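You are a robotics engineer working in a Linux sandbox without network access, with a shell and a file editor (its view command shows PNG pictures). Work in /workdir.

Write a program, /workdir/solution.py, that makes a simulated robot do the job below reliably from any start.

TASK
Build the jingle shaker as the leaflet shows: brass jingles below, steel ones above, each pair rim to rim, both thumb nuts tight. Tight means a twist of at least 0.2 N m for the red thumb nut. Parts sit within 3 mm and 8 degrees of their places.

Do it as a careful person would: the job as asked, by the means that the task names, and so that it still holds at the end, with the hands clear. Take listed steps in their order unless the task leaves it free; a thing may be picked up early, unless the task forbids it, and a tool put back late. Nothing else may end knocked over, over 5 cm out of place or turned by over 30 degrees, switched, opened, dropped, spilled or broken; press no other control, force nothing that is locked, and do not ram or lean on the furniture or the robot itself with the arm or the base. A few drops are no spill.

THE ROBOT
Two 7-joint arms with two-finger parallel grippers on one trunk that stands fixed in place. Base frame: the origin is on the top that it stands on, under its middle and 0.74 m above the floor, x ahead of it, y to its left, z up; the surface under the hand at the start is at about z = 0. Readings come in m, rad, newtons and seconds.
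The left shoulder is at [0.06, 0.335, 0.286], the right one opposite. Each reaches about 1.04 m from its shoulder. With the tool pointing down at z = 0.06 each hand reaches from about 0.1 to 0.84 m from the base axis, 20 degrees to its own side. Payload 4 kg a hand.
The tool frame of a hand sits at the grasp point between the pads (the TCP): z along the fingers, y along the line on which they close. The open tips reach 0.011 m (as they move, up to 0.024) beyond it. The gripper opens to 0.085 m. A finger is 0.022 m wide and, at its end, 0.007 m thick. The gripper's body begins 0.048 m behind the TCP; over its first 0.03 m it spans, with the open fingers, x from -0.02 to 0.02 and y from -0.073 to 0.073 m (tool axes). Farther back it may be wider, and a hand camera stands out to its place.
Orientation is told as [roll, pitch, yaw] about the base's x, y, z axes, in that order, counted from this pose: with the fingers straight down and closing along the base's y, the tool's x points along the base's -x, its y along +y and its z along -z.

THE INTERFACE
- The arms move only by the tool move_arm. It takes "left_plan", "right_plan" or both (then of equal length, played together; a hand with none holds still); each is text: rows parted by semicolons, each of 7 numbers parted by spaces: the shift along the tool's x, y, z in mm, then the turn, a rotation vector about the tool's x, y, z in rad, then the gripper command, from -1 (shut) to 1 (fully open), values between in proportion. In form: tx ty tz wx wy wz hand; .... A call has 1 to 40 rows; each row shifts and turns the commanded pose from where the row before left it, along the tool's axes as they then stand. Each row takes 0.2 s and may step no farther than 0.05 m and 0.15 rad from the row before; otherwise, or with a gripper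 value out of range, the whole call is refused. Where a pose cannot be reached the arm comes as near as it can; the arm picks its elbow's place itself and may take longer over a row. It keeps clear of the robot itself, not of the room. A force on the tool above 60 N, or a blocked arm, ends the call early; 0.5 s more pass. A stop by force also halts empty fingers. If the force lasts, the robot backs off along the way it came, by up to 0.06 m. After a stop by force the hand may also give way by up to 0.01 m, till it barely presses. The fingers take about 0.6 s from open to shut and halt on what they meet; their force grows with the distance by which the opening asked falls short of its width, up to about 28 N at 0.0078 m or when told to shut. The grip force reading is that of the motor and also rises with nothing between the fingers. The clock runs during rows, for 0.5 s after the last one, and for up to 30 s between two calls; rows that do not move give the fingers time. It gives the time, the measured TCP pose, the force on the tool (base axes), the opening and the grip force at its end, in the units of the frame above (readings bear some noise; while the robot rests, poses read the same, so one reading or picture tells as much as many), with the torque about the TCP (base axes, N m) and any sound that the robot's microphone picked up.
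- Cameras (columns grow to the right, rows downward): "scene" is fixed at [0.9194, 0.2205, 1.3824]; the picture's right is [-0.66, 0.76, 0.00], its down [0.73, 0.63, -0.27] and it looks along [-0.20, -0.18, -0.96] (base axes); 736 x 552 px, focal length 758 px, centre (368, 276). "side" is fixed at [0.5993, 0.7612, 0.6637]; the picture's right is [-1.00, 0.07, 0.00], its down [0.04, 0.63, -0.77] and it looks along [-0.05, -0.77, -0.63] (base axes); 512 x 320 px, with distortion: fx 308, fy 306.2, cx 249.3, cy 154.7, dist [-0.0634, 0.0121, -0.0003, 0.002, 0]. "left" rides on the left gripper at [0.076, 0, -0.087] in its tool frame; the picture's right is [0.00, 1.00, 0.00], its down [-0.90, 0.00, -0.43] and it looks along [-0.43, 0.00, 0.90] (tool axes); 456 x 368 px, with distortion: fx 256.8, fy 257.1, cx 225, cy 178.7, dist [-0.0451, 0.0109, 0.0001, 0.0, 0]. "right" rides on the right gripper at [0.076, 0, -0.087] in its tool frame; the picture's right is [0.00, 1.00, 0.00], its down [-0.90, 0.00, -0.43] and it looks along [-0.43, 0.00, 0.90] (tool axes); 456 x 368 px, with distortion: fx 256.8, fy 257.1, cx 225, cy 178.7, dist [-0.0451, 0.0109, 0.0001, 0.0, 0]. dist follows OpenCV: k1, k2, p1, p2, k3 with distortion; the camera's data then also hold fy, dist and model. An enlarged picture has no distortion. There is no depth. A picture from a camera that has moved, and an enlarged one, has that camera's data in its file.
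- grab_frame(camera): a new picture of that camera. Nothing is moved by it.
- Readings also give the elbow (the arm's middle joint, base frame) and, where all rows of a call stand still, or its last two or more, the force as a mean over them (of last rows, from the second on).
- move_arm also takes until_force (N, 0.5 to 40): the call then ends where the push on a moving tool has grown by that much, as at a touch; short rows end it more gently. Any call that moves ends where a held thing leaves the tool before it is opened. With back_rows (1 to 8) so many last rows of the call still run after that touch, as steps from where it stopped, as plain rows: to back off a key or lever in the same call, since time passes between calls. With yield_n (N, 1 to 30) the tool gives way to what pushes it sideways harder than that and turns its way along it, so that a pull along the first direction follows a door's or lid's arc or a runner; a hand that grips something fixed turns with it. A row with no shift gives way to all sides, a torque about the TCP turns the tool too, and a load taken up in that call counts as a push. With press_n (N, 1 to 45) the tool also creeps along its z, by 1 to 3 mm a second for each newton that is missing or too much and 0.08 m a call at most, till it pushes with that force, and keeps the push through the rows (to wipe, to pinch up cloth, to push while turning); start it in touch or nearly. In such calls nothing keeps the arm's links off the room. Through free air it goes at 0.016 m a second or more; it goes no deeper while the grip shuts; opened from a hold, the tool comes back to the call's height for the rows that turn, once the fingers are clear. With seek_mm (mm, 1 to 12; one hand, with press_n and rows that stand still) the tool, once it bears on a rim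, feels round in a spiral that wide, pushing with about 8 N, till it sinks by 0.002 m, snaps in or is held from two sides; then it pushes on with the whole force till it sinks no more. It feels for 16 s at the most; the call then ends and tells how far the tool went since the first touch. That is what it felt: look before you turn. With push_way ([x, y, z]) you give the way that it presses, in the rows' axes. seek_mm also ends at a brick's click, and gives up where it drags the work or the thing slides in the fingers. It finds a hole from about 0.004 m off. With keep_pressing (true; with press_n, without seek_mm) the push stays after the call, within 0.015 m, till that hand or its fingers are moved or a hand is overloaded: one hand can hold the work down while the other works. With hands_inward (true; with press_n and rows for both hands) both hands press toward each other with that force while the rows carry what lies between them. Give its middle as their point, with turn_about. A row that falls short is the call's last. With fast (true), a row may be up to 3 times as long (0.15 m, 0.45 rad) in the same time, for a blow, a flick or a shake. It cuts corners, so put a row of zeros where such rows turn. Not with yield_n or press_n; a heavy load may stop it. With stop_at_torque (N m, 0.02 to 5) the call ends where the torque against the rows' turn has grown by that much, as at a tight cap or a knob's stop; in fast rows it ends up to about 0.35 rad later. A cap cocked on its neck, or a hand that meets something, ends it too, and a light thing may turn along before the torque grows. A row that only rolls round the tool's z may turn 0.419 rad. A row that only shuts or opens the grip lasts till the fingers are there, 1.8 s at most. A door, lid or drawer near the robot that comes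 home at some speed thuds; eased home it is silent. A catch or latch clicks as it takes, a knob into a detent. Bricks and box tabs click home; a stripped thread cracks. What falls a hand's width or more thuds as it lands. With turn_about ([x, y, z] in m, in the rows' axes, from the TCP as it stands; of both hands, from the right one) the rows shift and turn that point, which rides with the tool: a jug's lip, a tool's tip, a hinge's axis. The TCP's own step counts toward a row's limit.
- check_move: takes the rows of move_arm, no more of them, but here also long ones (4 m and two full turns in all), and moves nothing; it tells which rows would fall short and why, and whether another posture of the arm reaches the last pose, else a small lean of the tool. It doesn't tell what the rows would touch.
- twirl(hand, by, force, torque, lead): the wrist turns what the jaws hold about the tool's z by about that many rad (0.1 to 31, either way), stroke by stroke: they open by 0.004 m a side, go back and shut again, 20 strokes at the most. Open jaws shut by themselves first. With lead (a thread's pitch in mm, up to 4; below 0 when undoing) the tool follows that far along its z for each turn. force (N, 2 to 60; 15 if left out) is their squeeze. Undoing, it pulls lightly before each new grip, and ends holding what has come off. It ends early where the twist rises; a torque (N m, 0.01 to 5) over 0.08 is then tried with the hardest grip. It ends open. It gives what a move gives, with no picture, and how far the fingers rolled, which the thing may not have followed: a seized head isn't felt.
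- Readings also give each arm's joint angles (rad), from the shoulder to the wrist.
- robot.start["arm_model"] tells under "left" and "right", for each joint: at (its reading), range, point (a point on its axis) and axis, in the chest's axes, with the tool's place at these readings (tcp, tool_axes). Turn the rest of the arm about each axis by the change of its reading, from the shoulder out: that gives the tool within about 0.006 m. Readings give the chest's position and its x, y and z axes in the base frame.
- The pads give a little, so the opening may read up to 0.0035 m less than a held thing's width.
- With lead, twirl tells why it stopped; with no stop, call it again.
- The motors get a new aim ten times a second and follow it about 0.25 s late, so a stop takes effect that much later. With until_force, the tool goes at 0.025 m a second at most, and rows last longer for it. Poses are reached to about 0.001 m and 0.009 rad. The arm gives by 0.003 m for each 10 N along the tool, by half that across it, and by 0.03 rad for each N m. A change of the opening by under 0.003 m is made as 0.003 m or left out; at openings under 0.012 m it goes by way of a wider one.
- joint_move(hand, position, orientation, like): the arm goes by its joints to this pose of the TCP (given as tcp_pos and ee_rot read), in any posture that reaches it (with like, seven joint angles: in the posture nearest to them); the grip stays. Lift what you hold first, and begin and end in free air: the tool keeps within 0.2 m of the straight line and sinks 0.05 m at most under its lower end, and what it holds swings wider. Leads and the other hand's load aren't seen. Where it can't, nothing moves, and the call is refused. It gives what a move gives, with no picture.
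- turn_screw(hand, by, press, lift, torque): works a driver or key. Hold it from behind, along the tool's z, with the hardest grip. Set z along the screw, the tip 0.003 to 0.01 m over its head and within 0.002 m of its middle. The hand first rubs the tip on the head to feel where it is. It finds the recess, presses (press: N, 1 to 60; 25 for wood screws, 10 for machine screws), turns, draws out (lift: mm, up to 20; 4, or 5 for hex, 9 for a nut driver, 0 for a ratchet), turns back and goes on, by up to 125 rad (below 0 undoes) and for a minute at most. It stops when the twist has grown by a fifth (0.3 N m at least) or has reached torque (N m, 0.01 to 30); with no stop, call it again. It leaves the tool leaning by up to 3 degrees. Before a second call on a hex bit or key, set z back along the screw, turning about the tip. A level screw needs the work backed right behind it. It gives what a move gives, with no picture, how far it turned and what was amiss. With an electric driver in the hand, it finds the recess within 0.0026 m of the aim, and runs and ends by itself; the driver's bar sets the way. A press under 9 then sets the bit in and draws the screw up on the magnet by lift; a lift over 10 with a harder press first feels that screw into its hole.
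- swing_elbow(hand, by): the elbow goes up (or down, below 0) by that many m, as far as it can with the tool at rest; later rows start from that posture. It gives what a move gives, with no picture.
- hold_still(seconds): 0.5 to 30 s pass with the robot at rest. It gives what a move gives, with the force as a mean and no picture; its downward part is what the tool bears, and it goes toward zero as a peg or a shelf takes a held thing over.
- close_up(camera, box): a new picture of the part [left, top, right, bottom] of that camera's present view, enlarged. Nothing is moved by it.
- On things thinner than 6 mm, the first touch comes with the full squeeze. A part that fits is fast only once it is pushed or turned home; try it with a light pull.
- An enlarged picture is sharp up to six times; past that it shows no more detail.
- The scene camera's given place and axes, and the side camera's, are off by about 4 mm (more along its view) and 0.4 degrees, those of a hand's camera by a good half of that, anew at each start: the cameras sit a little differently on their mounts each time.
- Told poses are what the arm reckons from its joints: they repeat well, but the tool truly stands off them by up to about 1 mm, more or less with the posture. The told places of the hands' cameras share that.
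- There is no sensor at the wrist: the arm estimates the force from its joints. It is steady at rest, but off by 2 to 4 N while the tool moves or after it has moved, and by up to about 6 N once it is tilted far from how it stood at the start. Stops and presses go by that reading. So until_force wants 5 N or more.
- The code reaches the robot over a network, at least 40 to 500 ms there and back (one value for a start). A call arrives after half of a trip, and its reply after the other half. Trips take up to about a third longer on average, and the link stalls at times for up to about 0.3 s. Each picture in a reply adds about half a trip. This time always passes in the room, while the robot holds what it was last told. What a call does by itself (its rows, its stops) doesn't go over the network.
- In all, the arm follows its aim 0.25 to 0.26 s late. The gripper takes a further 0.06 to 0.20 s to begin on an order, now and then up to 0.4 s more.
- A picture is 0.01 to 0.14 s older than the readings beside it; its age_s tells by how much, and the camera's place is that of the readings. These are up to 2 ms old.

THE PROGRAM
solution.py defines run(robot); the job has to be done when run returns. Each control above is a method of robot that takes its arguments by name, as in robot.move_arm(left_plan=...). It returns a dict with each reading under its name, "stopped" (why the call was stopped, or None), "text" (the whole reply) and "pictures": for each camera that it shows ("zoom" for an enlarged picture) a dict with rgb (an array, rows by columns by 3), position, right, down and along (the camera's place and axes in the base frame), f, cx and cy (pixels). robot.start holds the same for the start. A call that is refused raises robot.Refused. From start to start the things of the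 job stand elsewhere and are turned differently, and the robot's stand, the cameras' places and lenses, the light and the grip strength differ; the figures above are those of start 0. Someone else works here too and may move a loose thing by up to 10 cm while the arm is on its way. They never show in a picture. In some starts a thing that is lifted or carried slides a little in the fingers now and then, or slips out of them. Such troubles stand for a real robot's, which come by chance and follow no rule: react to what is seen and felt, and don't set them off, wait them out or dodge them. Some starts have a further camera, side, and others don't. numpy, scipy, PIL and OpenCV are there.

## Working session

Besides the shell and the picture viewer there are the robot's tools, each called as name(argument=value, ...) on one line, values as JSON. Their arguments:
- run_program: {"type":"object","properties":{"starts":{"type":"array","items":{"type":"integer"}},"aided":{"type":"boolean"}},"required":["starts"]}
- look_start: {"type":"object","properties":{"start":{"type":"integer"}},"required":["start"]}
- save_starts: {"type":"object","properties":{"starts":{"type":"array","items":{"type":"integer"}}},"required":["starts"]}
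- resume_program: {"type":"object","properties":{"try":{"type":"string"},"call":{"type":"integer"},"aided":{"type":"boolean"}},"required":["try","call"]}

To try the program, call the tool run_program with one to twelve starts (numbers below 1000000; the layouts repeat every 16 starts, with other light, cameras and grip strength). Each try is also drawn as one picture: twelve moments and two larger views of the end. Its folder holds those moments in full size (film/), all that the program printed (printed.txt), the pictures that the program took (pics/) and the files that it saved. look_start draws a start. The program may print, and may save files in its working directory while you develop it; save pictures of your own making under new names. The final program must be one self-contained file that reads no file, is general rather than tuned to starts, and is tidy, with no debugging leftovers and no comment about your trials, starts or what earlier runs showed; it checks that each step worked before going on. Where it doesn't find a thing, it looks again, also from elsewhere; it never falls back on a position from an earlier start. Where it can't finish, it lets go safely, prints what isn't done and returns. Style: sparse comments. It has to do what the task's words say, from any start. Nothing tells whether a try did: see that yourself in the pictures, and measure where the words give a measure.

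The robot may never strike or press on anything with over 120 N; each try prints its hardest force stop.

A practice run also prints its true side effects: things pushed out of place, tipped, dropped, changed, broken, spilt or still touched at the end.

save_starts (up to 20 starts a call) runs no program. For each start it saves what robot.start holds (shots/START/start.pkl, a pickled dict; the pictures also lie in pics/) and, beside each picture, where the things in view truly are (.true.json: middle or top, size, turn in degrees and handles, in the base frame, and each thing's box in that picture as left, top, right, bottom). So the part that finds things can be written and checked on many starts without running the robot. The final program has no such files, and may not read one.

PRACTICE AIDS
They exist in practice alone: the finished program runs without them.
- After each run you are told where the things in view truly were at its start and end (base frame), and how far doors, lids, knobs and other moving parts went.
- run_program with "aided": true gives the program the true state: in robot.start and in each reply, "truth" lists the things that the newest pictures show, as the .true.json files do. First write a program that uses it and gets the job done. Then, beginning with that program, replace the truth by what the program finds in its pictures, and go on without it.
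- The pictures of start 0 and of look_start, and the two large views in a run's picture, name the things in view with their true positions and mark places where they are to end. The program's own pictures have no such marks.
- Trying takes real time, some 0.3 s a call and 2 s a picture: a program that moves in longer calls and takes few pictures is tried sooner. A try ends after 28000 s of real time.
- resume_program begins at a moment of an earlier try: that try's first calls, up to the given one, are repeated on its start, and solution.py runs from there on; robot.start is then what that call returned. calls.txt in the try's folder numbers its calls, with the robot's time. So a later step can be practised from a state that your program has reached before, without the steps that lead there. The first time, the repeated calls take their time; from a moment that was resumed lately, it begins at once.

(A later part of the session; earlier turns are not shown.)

```bash
cd /workdir && cat src/i_job.py
```

```text
class Job(Bench):
    def goal(self, seat):
        return seat.carried(self.frame.p, self.frame.R)

    def berth(self, arm, goal, hold, steady=0.1):
        """Cost and hand pose for letting go of a held part at a goal."""
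        floor = 0.0 if goal.kind == "rail" else goal.p[2] - goal.shape.below
        obstacles = self.obstacles(arm, neighbour=False)
        return rank(arm, alike(goal), hold, grip_width(hold) + 0.008, obstacles, floor, steady=steady)

    def grasp(self, arm, part, hold, steady=0.1):
        obstacles = self.obstacles(arm, part, neighbour=False)
        return rank(arm, alike(part), hold, grip_width(part) + part.shape.gap, obstacles, floor_under(part), True, steady)

    def way(self, part, goal, pitches=(0.0, 0.17, -0.17, 0.33, -0.33, 0.5)):
        """The cheapest way to take a part to a goal: its cost, the arm and the hold."""
        ways = []
        offsets = (0.0, 0.03, -0.03, 0.06, -0.06) if part.kind == "rail" else (0.0,)
        for arm, pitch, offset in itertools.product(self.arms, (0.2, 0.3) if lies_flat(part) else pitches, offsets):
            cost = 4 * min(pitch ** 2, 0.5) + 400 * offset ** 2
            if all(cost < known[0] for known in ways):
                hold = holding(part, pitch, offset)
                for step, p, R in (self.grasp(arm, part, hold), self.berth(arm, goal, hold)):
                    cost += step + self.clash(arm, p, R)
                ways.append((cost, arm, hold))
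        return min(ways, key=lambda way: way[0])

    def free_spots(self, part):
        """Poses for a part on the bare table, near the middle and apart from each other."""
        room = ndimage.distance_transform_edt(self.bare) * CELL
        for ball in self.obstacles(self.arms[0], neighbour=False):
            near = np.abs(GRID[:, 0, 0] - ball[0]) < 0.2
            room[near] = np.minimum(room[near], np.linalg.norm(GRID[near] - ball[:2], axis=-1) - ball[3])
        merit = np.minimum(room, part.shape.half[0] + 0.05) - 0.1 * np.linalg.norm(GRID - [0.52, 0.0], axis=-1)
        spots = []
        for _ in range(5):
            cell = np.unravel_index(merit.argmax(), merit.shape)
            spots.append(part.placed(np.r_[GRID[cell], part.shape.below], self.frame.R))
            merit[np.linalg.norm(GRID - GRID[cell], axis=-1) < 0.07] = -1
        return spots

    def next_carry(self, part, goal):
        """The arm and hold for a part's next carry, and a spot on the table if it can't go straight to its goal."""
        cost, arm, hold = self.way(part, goal)
        LOG.say("way", cost, arm.name, hold.p, hold.tilt)  # dev
        if cost < 10:
            return arm, hold, None
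        spots, steep = self.free_spots(part), (1.0, 1.15, -0.55, -0.7)
        if part.kind == "spacer" and part.tilt > 1.2 and not part.laid:
            lying = [(spot.placed(spot.p * FLAT + 0.01 * UP + 0.013 * across(heading(a)), turn(-np.pi / 2 * heading(a))), spot)
                     for spot in spots for a in np.arange(6) * np.pi / 6]
            relays = [(self.way(*pair, steep)[0], self.way(part, pair[0], (1.57,)), pair[0]) for pair in lying]
        else:
            pitches = (0.0, 0.33, -0.33, 0.6) + (steep if part.tilt > 0.6 else ())
            relays = [(self.way(spot, goal)[0], self.way(part, spot, pitches), spot) for spot in spots]
        onward, way, spot = min(relays, key=lambda relay: relay[0] + relay[1][0])
        LOG.say("relay", way[0], onward, way[1].name, way[2].p, way[2].tilt, spot.p, spot.R[:, 2])  # dev
        if min(cost, way[0]) > 2 * HOPELESS:
            raise Setback("the %s cannot be reached" % part.kind)
        return (arm, hold, None) if cost < way[0] + onward + 5 else (*way[1:], spot)

    def inspect(self, rough, seat):
        """Looks closely at a thing from the survey and puts what is found in its place."""
        distance, span = (0.3, 0.03) if rough.kind == "rail" else (0.21, 0.014)
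        costs = [vantage(arm, rough.middle, distance, self.obstacles(arm, neighbour=False))[0]
                 + 10 * size(rough.p - arm.shoulder) for arm in self.arms]
        self.loose.remove(rough)
        if min(costs) > 3 * HOPELESS:
            return None
        arm = self.arms[int(np.argmin(costs))]
        self.look(arm, rough.middle, distance)
        view = arm.photo(rough.middle, rough.shape.half[0] + span + 0.005)
        part = locate(view, rough, span)
        LOG.fit("inspect", part, view, rough)  # dev
        if part.score < 0.55:
            return None
        part.colour, part.checked, part.laid = paint_of(view, part), True, rough.laid
        self.loose = [old for old in self.loose if old.colour != part.colour or size(old.middle - part.middle) > 0.012]
        self.loose.append(part)
        return part if (part.kind, part.colour) == (seat.kind, seat.colour) else None

    def fetch(self, seat):
        """A loose part of the kind that a seat takes."""
        def doubt(part):
            return (1.0 if part.checked and part.kind != seat.kind else 0.0) + max(0.62 - part.score, 0)

        for effort, limit in enumerate((0.0, 0.15, 1.5)):
            if effort:
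                self.survey(effort == 2)
            rough = [part for part in self.loose if part.colour == seat.colour and doubt(part) <= limit]
            rough.sort(key=lambda part: 10 * doubt(part) + size(part.p - self.frame.p) - 0.2 * part.checked)
            for each in rough[:8]:
                part = self.inspect(each, seat) if each in self.loose else None
                if part:
                    return part
        raise Setback("no %s %s is to be found" % (seat.colour, seat.kind))

    def pick(self, arm, part, hold):
        _, p, R = self.grasp(arm, part, hold)
        self.make_room(arm, p, R)
        arm.opening = grip_width(part) + part.shape.gap
        self.travel(arm, p + 0.04 * UP, R, part)
        arm.go(p + 0.04 * UP, R, rest=1)
        view = arm.photo(part.middle, part.shape.half[0] + 0.014)
        self.loose.remove(part)
        seen = find_again(view, part, 0.005)
        LOG.fit("before pick", seen, view, part)  # dev
        if seen.score < 0.5:
            raise Setback("the %s is not where it was" % part.kind)
        part = seen.placed(R=turn(swing(seen.R[:, 2], UP)) @ seen.R) if seen.tilt < 0.04 else seen
        _, p, R = self.grasp(arm, part, hold, steady=5.0)
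        if lies_flat(part):
            p = self.pinch(arm, part, hold, p, R)
        else:
            arm.go(p + 0.03 * UP, R, 0.01)
            arm.go(p, R, 0.005, rest=1, touch=True, until_force=12)
            if arm.stopped or arm.p[2] > p[2] + 0.0025:
                self.rests = np.vstack([self.rests, self.snag(arm)])
                raise Setback("the fingers met something beside the %s" % part.kind)
            arm.jaws(0.0)
        if abs(arm.width - grip_width(part)) > 0.0035:
            raise Setback("the fingers did not close on the %s" % part.kind)
        arm.held = hold.placed(p=part.within(p, R).p * [1, 0, 1])
        arm.go(arm.aim_p + 0.02 * UP, step=0.006)

    def snag(self, arm):
        """Obstacles that stand for whatever the fingertips have met."""
        tips = [[0.0, side * (arm.width / 2 + 0.005), tip_reach(arm.width)] for side in (-1, 1)]
        return balls(arm.p + np.array(tips) @ arm.R.T, 0.0)

    def pinch(self, arm, part, hold, p, R):
        """Catches a dome that lies flat with the pads' lower corners, pressed down and closed lightly."""
        p = np.r_[p[:2], hand_pose(part.placed(np.r_[part.p[:2], floor_under(part) + 0.0006], R @ hold.R), hold)[0][2]]
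        arm.go(p + 0.015 * UP, R, 0.01)
        arm.jaws(0.0475)
        arm.settle(p + 0.003 * UP, R)
        arm.go(p - 0.003 * UP, R, 0.002, rest=2, touch=True)
        arm.jaws(0.0433)
        arm.go(p + 0.004 * UP, R, 0.002, touch=True)
        if arm.squeeze < 1.5:
            raise Setback("the fingers slid over the dome")
        return p

    def see_hold(self, arm, view):
        guess = arm.held.carried(arm.p, arm.R)
        part = find_held(view, guess, arm.R)
        LOG.fit("hold", part, view, guess)  # dev
        if part.score < 0.4:
            raise Setback("the %s does not show in the hand" % part.kind)
        arm.held = part.within(arm.p, arm.R)
        return size(part.p - guess.p), size(part.R[:, 2] - guess.R[:, 2])

    def put_down(self, arm, goal=None):
        """Sets what the arm holds on the bare table."""
        goal = goal or min(self.free_spots(arm.held), key=lambda spot: self.berth(arm, spot, arm.held)[0])
        _, p, R = self.berth(arm, goal, arm.held)
        self.make_room(arm, p, R)
        self.travel(arm, p + 0.03 * UP, R)
        arm.go(p + 0.03 * UP, R, rest=1)
        with contextlib.suppress(Setback):
            self.see_hold(arm, arm.photo(arm.held.carried(arm.p, arm.R).middle, arm.held.shape.half[0] + 0.014))
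        _, p, R = self.berth(arm, goal, arm.held, steady=5.0)
        arm.go(p + 0.01 * UP, R, 0.01)
        arm.go(p + 0.0003 * UP, R, 0.003, rest=1, touch=True, until_force=10)
        part = arm.held.carried(arm.p, arm.R).placed(score=1.0)
        part.laid = True
        self.let_go(arm)
        self.loose.append(part)

    def let_go(self, arm):
        arm.held = None
        arm.jaws(min(arm.width + 0.009, 0.085))
        self.rise(arm)

    def rise(self, arm):
        height = SAFE + lowest(arm.aim_R, envelope(arm.width, arm.held))
        if arm.aim_p[2] < height - 0.002:
            arm.go(np.r_[arm.aim_p[:2], height], step=0.014, rest=1)

    def sight(self, arm, seat):
        """From just beside the post, measures both the frame and the part in the hand."""
        for _ in range(3):
            cost, p, R = self.berth(arm, self.goal(seat), arm.held, steady=1.0)
            if cost > HOPELESS:
                self.put_down(arm)
                raise Setback("the %s cannot be put on as it is held" % seat.kind)
            self.make_room(arm, p, R)
            back, side = unit(R[:, 0] * FLAT), unit(R[:, 1] * FLAT)
            p = np.r_[p[:2], SAFE + lowest(R, envelope(arm.width, arm.held))]
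            offsets = [0.04 * back + k * 0.045 * side + 0.035 * UP for k in (-1, 1)] if seat.kind == "rail" else [-0.027 * back]
            p = min((p + offset for offset in offsets), key=lambda q: arm.strain(q, R) + size(q - arm.shoulder))
            self.travel(arm, p, R)
            arm.go(p, R, rest=1)
            before, wide = self.frame, arm.photo()
            try:
                self.frame = self.sight_frame(wide.without([arm.held.carried(arm.p, arm.R).hull(0.002)]))
            except Setback:
                self.survey()
                continue
            if size(self.frame.world(0.1 * X) - before.world(0.1 * X)) + size(self.frame.p - before.p) > 0.012:
                continue
            if seat.kind == "rail":
                self.see_hold(arm, wide)
                tip = self.frame.world(BOLTS[int(self.frame.R[:, 0] @ back > 0)] * X + BOLT_TOP * UP)
                close = arm.photo(tip, 0.025)
            else:
                tip = self.frame.world(seat.p * FLAT + post_top(seat) * UP)
                close = arm.photo(0.35 * tip + 0.65 * arm.held.carried(arm.p, arm.R).middle, seat.shape.half[0] + 0.012)
                self.see_hold(arm, close)
            views = [view.without([arm.held.carried(arm.p, arm.R).hull(0.001)]) for view in (wide, close)]
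            self.frame = refine(views, self.frame, **ON_TABLE)
            LOG.fit("post", self.frame, views[1], before)  # dev
            return
        raise Setback("the frame is not to be seen from the hand")

    def thread(self, arm, seat, nudge):
        """Lowers the held part over the tip of its post; tells whether it went on."""
        _, p, R = self.berth(arm, self.goal(seat), arm.held, steady=5.0)
        mouth = p[2] + (R @ arm.held.p)[2] + (0.0042 if seat.kind == "dome" else -seat.shape.below)
        level = np.r_[p[:2], p[2] + post_top(seat) - mouth] + nudge
        depth = {"nut": 0.004, "rail": 0.019}.get(seat.kind, 0.008)
        arm.go(np.r_[level[:2], arm.aim_p[2]], R, 0.02)
        arm.settle(level + 0.003 * UP, R, 0.01, 0.0003, 0.004 if seat.kind == "rail" else 0.02)
        arm.go(level - depth * UP, R, 0.002, rest=1, touch=True, until_force=14)
        blocked = arm.stopped or arm.p[2] > level[2] - depth + 0.0017
        part = arm.held.carried(arm.p, arm.R)
        shift, swung = self.see_hold(arm, arm.photo(part.middle, seat.shape.half[0] + 0.01))
        if blocked or shift > 0.002 or swung > (0.03 if seat.kind == "rail" else 0.1):
            LOG.say("NOT ON", blocked, shift, swung)  # dev
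            self.rise(arm)
            return False
        if seat.kind != "nut":
            height = max(p[2] + 0.0005, post_top(seat) + 0.0015 - 0.048)
            arm.go(np.r_[level[:2], height], R, 0.005, rest=1, touch=True, until_force=14)
            if arm.p[2] > height + 0.004:
                LOG.say("STUCK", arm.p[2] - height)  # dev
                self.rise(arm)
                return False
        return True

    def is_seated(self, arm, seat, looks=(None, 0.9)):
        """Whether a seat is filled, judged from where the hand stands and then from elsewhere."""
        for roll in looks:
            if roll is not None:
                self.look(arm, self.goal(seat).middle, 0.28 if seat.kind == "rail" else 0.2, roll)
                self.frame = self.sight_frame(arm.photo())
            goal = self.goal(seat)
            view = arm.photo(goal.middle, seat.shape.half[0] + 0.012)
            part = find_again(view, goal, 0.003)
            LOG.fit("seat", part, view, goal)  # dev
            if seat.kind == "dome":
                cup = find_again(view, Body("cup", goal.p - 0.0006 * UP), 0.003)
                LOG.fit("  rival", cup, None, goal)  # dev
                part = best([part, cup])
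            if part.kind == seat.kind and part.score > 0.45 and size(part.p - goal.p) < 0.004 and part.tilt < 0.14:
                return True
        return False

    def mount(self, seat):
        """Brings one part to its seat."""
        if self.unsure and self.is_seated(self.unsure, seat, (0.0, 0.9)):
            return
        self.unsure = None
        for _ in range(4):
            part = self.fetch(seat)
            arm, hold, spot = self.next_carry(part, self.goal(seat))
            self.pick(arm, part, hold)
            if spot is None:
                break
            self.put_down(arm, spot)
        else:
            raise Setback("the %s is out of reach" % seat.kind)
        for attempt in range(6):
            self.sight(arm, seat)
            self.unsure = arm
            if self.thread(arm, seat, 0.0008 * heading(1.7 * attempt) * (attempt > 1)):
                self.let_go(arm)
                if self.is_seated(arm, seat):
                    return
                raise Setback("the %s is not in its place" % seat.kind)
        raise Setback("the %s does not go on" % seat.kind)

    def stances(self, seat, mate):
        """The arm that best turns the nut on a seat, and its pose, while the other holds the second nut."""
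        nut, handhold = self.goal(seat), self.goal(mate)
        circle_of_camera = balls(line(nut.p + 0.15 * UP, nut.p + 0.23 * UP, 3)[0], 0.125)
        options = []
        for arm in self.arms:
            helper = self.other(arm)
            cost, p, R = rank(arm, alike(nut), holding(nut, 0.0), 0.04, self.obstacles(arm, neighbour=False), 0.0)
            obstacles = np.vstack([self.obstacles(helper, neighbour=False), circle_of_camera, arm.spheres(p, R)])
            for pitch in (0.0, 0.2, -0.2, 0.4, -0.4):
                hold = holding(handhold, pitch).placed(p=holding(handhold, pitch).p + 0.003 * UP)
                more, q, S = rank(helper, alike(handhold), hold, 0.04, obstacles, 0.0)
                near = over(-gap_between(arm.spheres(p, R), helper.spheres(q, S)), -0.08, 0.04)
                options.append((cost + more + near + pitch ** 2, arm, (p, R), (q, S)))
        LOG.say("stances", [(round(o[0], 1), o[1].name) for o in options])  # dev
        return min(options, key=lambda option: option[0])[1:]

    def take_nut(self, arm, seat, p, R):
        """Brings the open fingers round a nut on its bolt; gives the hand's place."""
        goal = self.goal(seat)
        arm.opening = 0.039
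        self.travel(arm, p + 0.03 * UP, R)
        arm.go(p + 0.03 * UP, R, rest=1)
        nut = self.see_nut(arm, seat)
        p = p + nut.p - goal.p
        arm.go(p + 0.015 * UP, R, 0.01)
        arm.go(p, R, 0.004, rest=1, touch=True, until_force=12)
        if arm.stopped or arm.p[2] > p[2] + 0.003:
            raise Setback("the fingers met something at the nut")
        return p

    def see_nut(self, arm, seat):
        goal = self.goal(seat)
        view = arm.photo(goal.middle, 0.028)
        nut = best(find_again(view, goal.placed(np.r_[goal.p[:2], z]), 0.005) for z in (0.105, 0.1085, 0.112))
        LOG.fit("nut", nut, view, goal)  # dev
        if nut.score < 0.45:
            raise Setback("the nut is not where it was")
        seat.p[2] = nut.p[2]
        return nut

    def tighten(self, seat, mate):
        arm, pose, helper_pose = self.stances(seat, mate)
        helper = self.other(arm)
        self.park(arm)
        self.take_nut(helper, mate, *helper_pose)
        helper.jaws(0.0)
        p, R = self.take_nut(arm, seat, *pose), pose[1]
        for _ in range(14):
            reply = self.robot.twirl(hand=arm.name, by=6.0, force=20, lead=1.0, torque=TORQUE)
            LOG.move(arm, reply, 0, 0); LOG.say(reply["text"][-200:] if reply["stopped"] else "", reply[arm.name + "_tcp_pos"], reply[helper.name + "_contact_force"])  # dev
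            arm.read(reply)
            arm.rebase()
            arm.opening = arm.width
            if arm.stopped:
                break
            arm.go(np.r_[p[:2], max(arm.p[2], NUT_HOME + 0.013)], arm.aim_R, 0.005)
        tight = arm.stopped and "torque asked for" in arm.stopped
        self.rise(arm)
        arm.go(arm.aim_p + 0.015 * UP, rest=1)
        nut = self.see_nut(arm, seat)
        self.let_go(helper)
        if not tight or nut.p[2] > NUT_HOME + 0.002:
            raise Setback("the nut is not tight")

    def recover(self):
        """Frees both hands after a setback and looks the table over."""
        for arm in self.arms:
            arm.read(self.robot.hold_still(seconds=0.5))
            arm.rebase()
            if arm.held and arm.width < grip_width(arm.held) - 0.005:
                arm.held = None
            if not arm.held and arm.width > 0.005:
                arm.jaws(min(max(arm.opening, arm.width + 0.008), 0.085))
            self.rise(arm)
            if arm.held:
                self.put_down(arm)
        self.survey()

    def persist(self, step, *args):
        for attempt in range(7):
            try:
                if attempt:
                    self.recover()
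                return step(*args)
            except (Setback, self.robot.Refused) as trouble:
                last = trouble
                print("Setback:", trouble)
        raise Setback(last)

    def prepare(self):
        self.wake()
        self.survey()
        for arm in self.arms[::-1]:
            self.calibrate(arm)
        self.align_scene()

    def build(self):
        self.persist(self.prepare)
        for seat in SEATS[len(self.stack):]:
            LOG.state(self)  # dev
            LOG.say("=== SEAT", len(self.stack), seat.colour, seat.kind, seat.p, "t", LOG.t)  # dev
            self.unsure = None
            self.persist(self.mount, seat)
            self.stack.append(seat.placed(seat.p.copy()))
        for nuts in (self.stack[-2:], self.stack[:-3:-1]):
            LOG.say("=== TIGHTEN t", LOG.t); LOG.state(self)  # dev
            self.persist(self.tighten, *nuts)
        for arm in self.arms:
            self.park(arm)


def post_top(seat):
    return PIN_TOP if seat.kind in ("cup", "dome") else BOLT_TOP


def run(robot):
    job = Job(robot)
    try:
        job.build()
        print("The shaker is built and both nuts are tight.")
    except Setback as trouble:
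        print("Not done:", trouble)
```

```bash
cd /workdir && cat src/c_shapes.py src/g_plan.py src/e_locate.py src/z_log.py
```

```text
# Sizes in metres. A part's origin is the middle of its upper face (of the flange, for a jingle);
# the frame's is on the table under the middle pin, with x toward the handle.
PINS, BOLTS = (-0.056, 0.0, 0.056), (-0.108, 0.108)
PIN_TOP, BOLT_TOP, BAR_TOP, TRAY_TOP = 0.089, 0.101, 0.018, 0.009
CROWN = 0.0048


def across(v):
    return np.array([-v[1], v[0], 0.0])


def circle(centre, r, n, middle=0.0, half=np.pi):
    """Points and tangents of a level circle or arc; r may be a function of the angle."""
    def at(a):
        return centre + (r(a) if callable(r) else r) * np.hstack([np.cos(a), np.sin(a), 0 * a])
    angles = middle + half * (2 * (np.arange(n)[:, None] + 0.5) / n - 1)
    return at(angles), unit(at(angles + 1e-4) - at(angles))


def line(a, b, n):
    return a + (np.arange(n)[:, None] + 0.5) / n * (b - a), np.tile(unit(b - a), (n, 1))


def flanks(eye, top, length, r, n):
    """The two outline edges of an upright cylinder."""
    out = (eye - top) * FLAT
    s = r / max(size(out), 1.05 * r)
    sides = [top + r * (s * unit(out) + k * np.sqrt(1 - s * s) * across(unit(out))) for k in (-1, 1)]
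    return [line(side, side - length * UP, n) for side in sides]


def jingle_edges(eye, crown):
    return [circle(0 * UP, 0.022, 56), circle(0 * UP, 0.0188, 40),
            circle(crown * UP, 0.0078, 28), circle(crown * UP, 0.0029, 14)]


def barrel_edges(eye, length, r, bores):
    """Both ends of a cylinder; an end that faces the eye shows its whole rim and its bores."""
    edges = []
    for z, facing in ((0.0, eye[2] > 0.1 * size(eye)), (-length, eye[2] < -length - 0.1 * size(eye))):
        if facing:
            edges += [circle(z * UP, r, 60)] + [circle(z * UP, bore, 30) for bore in bores]
        else:
            edges.append(circle(z * UP, r, 24, bearing(eye), 1.3))
    return edges


def spacer_edges(eye):
    return barrel_edges(eye, 0.026, 0.01, [0.00425]) + flanks(eye, 0 * UP, 0.026, 0.01, 14)


def nut_edges(eye):
    return barrel_edges(eye, 0.0107, lambda a: np.minimum(0.01314 + 0.0005 * np.cos(10 * a), 0.0135),
                        [lambda a: 0.00326 + 0.00011 * np.cos(10 * a)])


def block_edges(eye, x0, x1, half, top, bottom, r, ends=(X, -X)):
    """The outline of a block whose edges are rounded with radius r."""
    edges = []
    for out in (Y, -Y, *ends):
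        run, (lo, hi), off = (Y, (-half, half), max(out[0] * x0, out[0] * x1)) if out[0] else (X, (x0, x1), half)
        heights = [top - r] if eye @ out < off else [bottom + r] if r else [bottom, top]
        for z in heights:
            core = (off - r) * out + z * UP
            normal = unit(np.cross(run, eye - core))
            edge = core + r * normal * np.sign(normal @ out)
            edges.append(line(edge + (lo + r + 0.002) * run, edge + (hi - r - 0.002) * run, int(8 + 130 * (hi - lo))))
    return edges


def rail_edges(eye):
    holes = [circle(s * X, 0.0035 if s in BOLTS else 0.0028, 16) for s in PINS + BOLTS]
    return holes + block_edges(eye, -0.125, 0.125, 0.016, 0.0, -0.01, 0.0)


def post_edges(eye, s):
    top, tip, r, taper = (BOLT_TOP, 0.002, 0.003, 0.0015) if s in BOLTS else (PIN_TOP, 0.0008, 0.002, 0.002)
    apex = s * X + top * UP
    shoulder = apex - taper * UP
    return ([circle(apex, tip, 24 if s in BOLTS else 8), circle(shoulder, r, 14, bearing(apex - eye), 1.35)]
            + flanks(eye, shoulder, 0.012, r, 8) + flanks(eye, shoulder - 0.012 * UP, 0.05, r, 10))


def frame_edges(eye):
    return (block_edges(eye, -0.125, 0.125, 0.023, BAR_TOP, 0.0, 0.003)
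            + block_edges(eye, 0.125, 0.215, 0.014, BAR_TOP, 0.0, 0.007, [X])
            + [edge for s in PINS + BOLTS for edge in post_edges(eye, s)])


def lattice(lo, hi, counts=(2, 2, 2)):
    return np.array(list(itertools.product(*(np.linspace(a, b, n) for a, b, n in zip(lo, hi, counts)))))


def balls(points, r):
    return np.column_stack([points, np.full(len(points), r)])


@dataclass
class Kind:
    edges: object
    half: tuple
    below: float
    above: float = 0.0
    grip: float = 0.0
    gap: float = 0.0


KINDS = {
    "cup": Kind(functools.partial(jingle_edges, crown=-CROWN), (0.022, 0.022), 0.0054, grip=0.0048, gap=0.012),
    "dome": Kind(functools.partial(jingle_edges, crown=CROWN), (0.022, 0.022), 0.0006, CROWN, grip=0.0048, gap=0.012),
    "spacer": Kind(spacer_edges, (0.01, 0.01), 0.026, grip=0.012, gap=0.014),
    "nut": Kind(nut_edges, (0.0135, 0.0135), 0.015, grip=0.010, gap=0.012),
    "rail": Kind(rail_edges, (0.125, 0.016), 0.01, grip=0.0095, gap=0.014),
    "frame": Kind(frame_edges, (0.125, 0.023), 0.0, BAR_TOP),
}


class Body:
    """A rigid thing and its pose; the frame's `stack` holds the parts on it, in its own axes."""

    def __init__(self, kind, p, R=EYE3, colour=None):
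        self.kind, self.colour, self.score, self.checked, self.laid = kind, colour, 0.0, False, False
        self.p, self.R, self.stack = np.array(p, float), R, []

    @property
    def shape(self):
        return KINDS[self.kind]

    @property
    def tilt(self):
        return size(swing(UP, self.R[:, 2]))

    @property
    def middle(self):
        return self.world(UP * (self.shape.above - self.shape.below) / 2)

    def placed(self, p=None, R=None, score=None):
        body = copy.copy(self)
        body.p, body.R = self.p if p is None else p, self.R if R is None else R
        body.score = self.score if score is None else score
        return body

    def carried(self, p, R):
        """This body's pose in the base frame, given that it is told in the axes at p, R."""
        return self.placed(p + R @ self.p, R @ self.R)

    def within(self, p, R):
        return self.placed((self.p - p) @ R, R.T @ self.R)

    def world(self, points):
        return self.p + points @ self.R.T

    def bounds(self):
        return np.r_[-np.array(self.shape.half), -self.shape.below], np.r_[self.shape.half, self.shape.above]

    def hull(self, margin=0.0):
        lo, hi = self.bounds()
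        if self.kind in ("rail", "frame"):
            return self.world(lattice(lo - margin, hi + margin, (12, 2, 2)))
        return self.world(np.vstack([circle(z * UP, hi[0] + margin, 16)[0] for z in (lo[2] - margin, hi[2] + margin)]))

    def edges(self, eye):
        eye = (eye - self.p) @ self.R
        points, tangents = (np.concatenate(each) for each in zip(*self.shape.edges(eye)))
        seen = np.ones(len(points), bool)
        for part in self.stack:
            near, far = np.sort([(part.p + corner - points) / (eye - points + 1e-12) for corner in part.bounds()], 0)
            seen &= np.maximum(near.max(1), 0) > far.min(1)
        return self.world(points[seen]), tangents[seen] @ self.R.T

    def spheres(self):
        """Spheres that fill the body, as rows of centre and radius."""
        if self.kind == "frame":
            local = np.vstack([balls(lattice([-0.116, -0.014, 0.009], [0.116, 0.014, 0.009], (24, 3, 1)), 0.009),
                               balls(lattice([0.13, -0.005, 0.009], [0.206, 0.005, 0.009], (9, 2, 1)), 0.009)]
                              + [balls(line(s * X + BAR_TOP * UP, s * X + top * UP, 14)[0], 0.003)
                                 for posts, top in ((PINS, PIN_TOP), (BOLTS, BOLT_TOP)) for s in posts]
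                              + [part.spheres() for part in self.stack])
        elif self.kind == "rail":
            local = balls(lattice([-0.12, -0.011, -0.005], [0.12, 0.011, -0.005], (25, 3, 1)), 0.005)
        elif self.kind == "spacer":
            local = balls(lattice(-0.019 * UP, -0.007 * UP, (1, 1, 3)), 0.0105)
        elif self.kind == "nut":
            local = balls(circle(-0.006 * UP, 0.0075, 8)[0], 0.0065)
        else:
            local = balls(np.vstack([circle(0 * UP, 0.02, 16)[0], circle(0 * UP, 0.009, 6)[0]]), 0.002)
        return np.column_stack([self.world(local[:, :3]), local[:, 3]])


def hand_boxes(width):
    """Low and high corners of boxes round the hand, in tool axes; the fingers come first."""
    y, tip = width / 2, tip_reach(width)
    finger = np.array([[[-0.011, y, tip - 0.038], [0.011, y + 0.008, tip]],
                       [[-0.009, y + 0.007, tip - 0.03], [0.009, y + 0.014, tip - 0.013]],
                       [[-0.009, y + 0.003, tip - 0.044], [0.009, y + 0.024, tip - 0.028]],
                       [[-0.02, y + 0.003, tip - 0.06], [0.02, y + 0.033, tip - 0.042]]])
    other = np.sort(finger * [1, -1, 1], axis=1)
    return np.vstack([finger, other, [[[-0.02, -0.07, -0.085], [0.02, 0.07, -0.048]],
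                                      [[-0.038, -0.045, -0.16], [0.038, 0.045, -0.078]],
                                      [[-0.046, -0.046, -0.35], [0.046, 0.046, -0.16]],
                                      [[0.03, -0.024, -0.135], [0.112, 0.024, -0.076]],
                                      [[0.03, -0.048, -0.19], [0.085, 0.048, -0.145]]]])
SAFE = 0.117
HOPELESS = 40.0
CAMERA = np.array([0.075, 0.0, -0.087])


def crowding(p, R, boxes, obstacles, margin=0.004):
    """A penalty for hand poses that come within a margin of obstacle spheres."""
    lo, hi = p.min(0) - 0.42, p.max(0) + 0.42
    obstacles = obstacles[((obstacles[:, :3] > lo) & (obstacles[:, :3] < hi)).all(1)].astype(np.float32)
    local = (obstacles[None, :, :3] - p[:, None].astype(np.float32)) @ R.astype(np.float32)
    gap = np.full(local.shape[:2], 1.0, np.float32)
    for lo, hi in boxes.astype(np.float32):
        out = np.abs(local - (lo + hi) / 2) - (hi - lo) / 2
        x, y, z = np.moveaxis(out, -1, 0)
        outside = np.sqrt(np.maximum(x, 0) ** 2 + np.maximum(y, 0) ** 2 + np.maximum(z, 0) ** 2)
        gap = np.minimum(gap, outside + np.minimum(np.maximum(np.maximum(x, y), z), 0))
    return 4 * over(obstacles[:, 3] - gap, -margin, margin).max(1, initial=0.0)


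def gap_between(a, b):
    return float((np.linalg.norm(a[:, None, :3] - b[:, :3], axis=-1) - a[:, 3:] - b[:, 3]).min())


def lowest(R, boxes):
    """How far the lowest corner of the boxes lies under the TCP."""
    return -(np.vstack([lattice(lo, hi) for lo, hi in boxes]) @ R[..., 2, :].T).min(0)


def envelope(width, held=None):
    if held is None:
        return hand_boxes(width)
    hull = held.hull()
    return np.vstack([hand_boxes(width), [[hull.min(0), hull.max(0)]]])


def grip_width(part):
    return 2 * part.shape.half[1]


def holding(part, pitch, offset=0.0):
    """The part in tool axes when it is gripped with the hand pitched against it."""
    R, pad = tool(0.0, pitch).T, min(part.shape.grip, 0.006)
    if lies_flat(part):
        return part.placed(np.array([-0.0105 * np.sign(pitch), 0.0, tip_reach(0.045) - 0.0006]), R)
    depth = part.shape.grip - pad + (0.004 if part.kind == "spacer" and abs(pitch) > 0.4 else 0.0)
    return part.placed((tip_reach(grip_width(part)) - pad) * UP + R @ [offset, 0.0, depth], R)


def alike(part):
    """Poses in which a part would look and lie the same."""
    if part.kind == "rail":
        return [part, part.placed(R=part.R @ turn(np.pi * UP))]
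    ends = [part]
    if part.kind == "spacer" and part.tilt > 1.0:
        ends.append(part.placed(part.world(-0.026 * UP), part.R @ turn(np.pi * X)))
    poses = []
    for end in ends:
        axis = end.R[:, 2]
        y = unit(np.cross(UP, axis)) if end.tilt > 0.1 else unit(np.cross(axis, end.R[:, 0]))
        R = np.column_stack([np.cross(y, axis), y, axis])
        poses += [end.placed(R=R @ turn(UP * a)) for a in np.arange(24) * np.pi / 12]
    return poses


def hand_pose(part, hold):
    R = part.R @ hold.R.T
    return part.p - R @ hold.p, R


def floor_under(part):
    return TRAY_TOP if part.hull()[:, 2].min() > 0.0055 else 0.0


def lies_flat(part):
    """Whether this is a dome whose rim is so low that only the pads' corners can catch it."""
    return part.kind == "dome" and part.tilt < 0.08 and part.p[2] - floor_under(part) < 0.003


def rank(arm, poses, hold, opening, obstacles, floor, taking=False, steady=0.1):
    """Cost and hand pose for the best of a part's poses; the hand is raised to keep its fingers off the floor."""
    p, R = (np.array(each) for each in zip(*(hand_pose(pose, hold) for pose in poses)))
    boxes = hand_boxes(opening)
    lift = np.maximum(floor + 0.0015 + lowest(R, hand_boxes(grip_width(hold))[:8]) - p[:, 2], 0)
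    p = p + lift[:, None] * UP
    above = p + UP * np.maximum(SAFE + lowest(R, envelope(opening, hold)) - p[:, 2], 0.02)[:, None]
    cost = (np.maximum(arm.strain(p, R), arm.strain(above, R))
            + crowding(p + (0.001 if taking else 0.004) * UP, R, boxes, obstacles)
            + taking * over(lift, 0, 0.003) + over(lowest(R, boxes[8:]) - p[:, 2], -0.02, 0.003)
            + over(np.abs(R[:, 2, 1]), 0.05, 0.3) + 0.1 * np.abs(arm.posture(p, R)[4]))
    k = np.argmin(cost + steady * Rotation.from_matrix(R @ arm.aim_R.T).magnitude())
    return float(cost[k]), p[k], R[k]


def vantage(arm, target, distance, obstacles, roll=None):
    """A pose from which the hand's camera sees a target, a little aslant."""
    poses, cost = [], []
    for yaw, pitch, aside in itertools.product(np.arange(16) * np.pi / 8, (0.0, 0.15, 0.4, -0.2), (0.0, 0.3)):
        R = tool(yaw, pitch)
        p = target - R @ (CAMERA + distance * np.array([-np.sin(0.445 - aside), 0.0, np.cos(0.445 - aside)]))
        poses.append((np.r_[p[:2], max(p[2], SAFE + 0.03)], R))
        cost.append(2 * abs(pitch) + aside + over(-abs(0.445 - aside - pitch), -0.25, 0.1))
    p, R = (np.array(each) for each in zip(*poses))
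    rolls = arm.posture(p, R)[4]
    cost = np.array(cost) + arm.strain(p, R) + crowding(p, R, envelope(arm.opening, arm.held), obstacles, 0.02)
    cost += 0.3 * np.abs(rolls) if roll is None else 4 * (rolls - roll) ** 2
    return float(cost.min()), *poses[cost.argmin()]
COLOUR_KINDS = {"brass": ("cup", "dome"), "steel": ("cup", "dome"), "black": ("spacer",), "red": ("nut",),
                "yellow": ("rail",), "green": ("rail",)}
ON_TABLE = dict(shift=[0.002, 0.002, 1e-6], spin=[1e-6, 1e-6, 0.01])


def best(bodies):
    return max(bodies, key=lambda body: body.score)


def guesses(view, rough, leaning):
    """Poses in which a part may rest on the line of sight to its rough place."""
    for kind in COLOUR_KINDS[rough.colour]:
        if kind == "rail":
            leans = [a * X for a in (-0.4, 0.4)] + [a * Y for a in (-0.15, -0.07, 0.07, 0.15)] if leaning else [0 * X]
            turns = [rough.R @ turn(UP * a) @ turn(lean) for a in np.arange(-7, 8) * 0.012 for lean in leans]
        else:
            leans = [a * heading(b) for a in (0.25, 0.5) for b in np.arange(8) * np.pi / 4] if leaning else [0 * X]
            if kind == ("nut" if leaning else "spacer"):
                leans += [np.pi / 2 * heading(b) for b in np.arange(16) * np.pi / 16]
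            turns = [body.R for lean in leans for body in spins(Body(kind, 0 * UP, turn(lean)))]
        for R, floor in itertools.product(turns, (0.0, TRAY_TOP) + (() if kind in ("nut", "spacer") else (0.021,))):
            body = Body(kind, 0 * UP, R, rough.colour)
            height = floor + body.middle[2] - body.hull()[:, 2].min()
            yield body.placed(view.slide(rough.middle, height) - body.middle)


def fit_part(views, part):
    spin = [0.1, 0.03, 0.02] if part.kind == "rail" else [0.08, 0.08, 0.2 * (part.kind == "nut")]
    return refine(views, part, 0.002, spin, part.R, (5.0, 3.0, 2.0, 1.5))


def locate(view, rough, span):
    """The pose of the part that shows near a rough place."""
    found = []
    for leaning in (False, True):
        matches = sorted((match(view, body, span) for body in guesses(view, rough, leaning)), key=lambda m: -m.score)
        found += [fit_part([view], body) for body in matches[:5]]
        if best(found).score > 0.6:
            break
    return best(found)


def paint_of(view, part):
    """The colour that a jingle or rail shows; other parts come in one colour only."""
    if part.kind in ("nut", "spacer"):
        return part.colour
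    uv = view.px(part.world(lattice([-0.6, -0.6, 0], [0.6, 0.6, 0], (12, 12, 1)) * np.r_[part.shape.half, 0]))
    r, g, b = np.log(view.sample(view.rgb, uv[view.shows(uv)]) + 4).T
    if part.kind == "rail":
        return "green" if np.median(g - r) > 0.15 else "yellow"
    return "brass" if np.median(r - b) > 0.45 else "steel"


def spins(part):
    return [part.placed(R=part.R @ turn(UP * a)) for a in ((0, 0.21, 0.42) if part.kind == "nut" else (0,))]


def find_again(view, part, span):
    return best(fit_part([view], match(view, guess, span)) for guess in spins(part))


def find_held(view, part, R):
    """The pose of a part between the pads of a hand with axes R; it may have slid or swung there."""
    axes = np.column_stack([np.cross(R[:, 1], part.R[:, 2]), R[:, 1], part.R[:, 2]])
    spin = [0.03, 0.06, {"nut": 0.2, "rail": 0.01}.get(part.kind, 0.0)]

    def fit(guess):
        return refine([view], guess, [0.002, 0.001, 0.002], spin, axes, (5.0, 3.0, 2.0, 1.5))

    found = best(fit(match(view, guess, 0.002, R)) for guess in spins(part))
    if found.score < 0.65:
        step = 0.04 if part.kind == "rail" else 0.15
        swung = (guess.placed(R=turn(a * step * R[:, 1]) @ guess.R) for guess in spins(part) for a in range(-5, 6))
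        matches = sorted((match(view, guess, 0.012, R[:, [0, 2, 1]]) for guess in swung), key=lambda m: -m.score)
        found = best([found] + [fit(guess) for guess in matches[:4]])
    return found
import pickle, time as _time
np.set_printoptions(suppress=True, linewidth=220, precision=4)
class _Log:
    def __init__(s): s.n=0; s.f=None; s.calls=0; s.t=0
    def move(s,a,reply,miss,twist):
        s.t=reply['t']; s.calls+=1
        extra={k:v for k,v in reply.items() if not(k.startswith(('left','right','chest','stopped','stops so')) or k in('t','text','truth','pictures'))}
        print('   ',a.name[0],reply['t'],a.p,'e',np.round(miss*1000,1),np.round(twist*1000).astype(int),'F',a.force,'Tz',a.torque[2],'w',a.width,a.squeeze,'q',np.round(a.joints,1),'ey %.2f'%a.elbow[1],(a.stopped or '')[:90],extra or '')
    def say(s,*a): print(*[np.round(x,4) if isinstance(x,(float,np.floating,np.ndarray)) else x for x in a])
    def pic(s,**d):
        if s.f is None: s.f=open('log.pkl','wb')
        pickle.dump(d,s.f); s.f.flush(); print('  pic',s.n,d.get('tag','')); s.n+=1
LOG=_Log()
def _view(s,arm,view):
    s.v=view; view.n=s.n
    d=dict(position=view.told_p,right=view.told_R[:,0],down=view.told_R[:,1],along=view.told_R[:,2],f=view.f[0],fy=view.f[1],cx=view.c[0]+.5,cy=view.c[1]+.5,dist=view.dist,jpg=cv2.imencode('.jpg',view.rgb.astype(np.uint8),[1,96,cv2.IMWRITE_JPEG_SAMPLING_FACTOR,cv2.IMWRITE_JPEG_SAMPLING_FACTOR_444])[1],mount=view.mount,n=s.n)
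    if arm: d.update(hand=arm.name,tcp=arm.p,R=arm.R,w=arm.width)
    if s.f is None: s.f=open('log.pkl','wb')
    pickle.dump(d,s.f); s.f.flush(); s.n+=1
def _fit(s,tag,b,view,ref):
    print('  FIT',tag,'#%s'%(view.n if view else '-'),b.kind,b.colour,'score %.2f'%b.score,np.round(b.p*1000,1),'d',np.round((b.middle-ref.middle)*1000,1),'tilt %.1f'%np.degrees(b.tilt),'yaw %.2f'%np.degrees(bearing(b.R[:,0])) if b.kind in('rail','frame') else '')
    if view:
        pickle.dump(dict(fit=tag,n=view.n,kind=b.kind,colour=b.colour,p=b.p,R=b.R,score=b.score,ref_p=ref.p,ref_R=ref.R,ref_kind=ref.kind,stack=[(x.kind,x.p) for x in b.stack]),s.f); s.f.flush()
_Log.view=_view; _Log.fit=_fit
def _state(s,J):
    d=dict(t=s.t,mounts=[a.mount for a in J.arms],frame=(J.frame.p,J.frame.R),n=len(J.stack),scene=J.scene_mount,rests=J.rests,leaflet=J.leaflet)
    pickle.dump(d,open('state_%02d_%d.pkl'%(len(J.stack),s.t),'wb'))
_Log.state=_state
```

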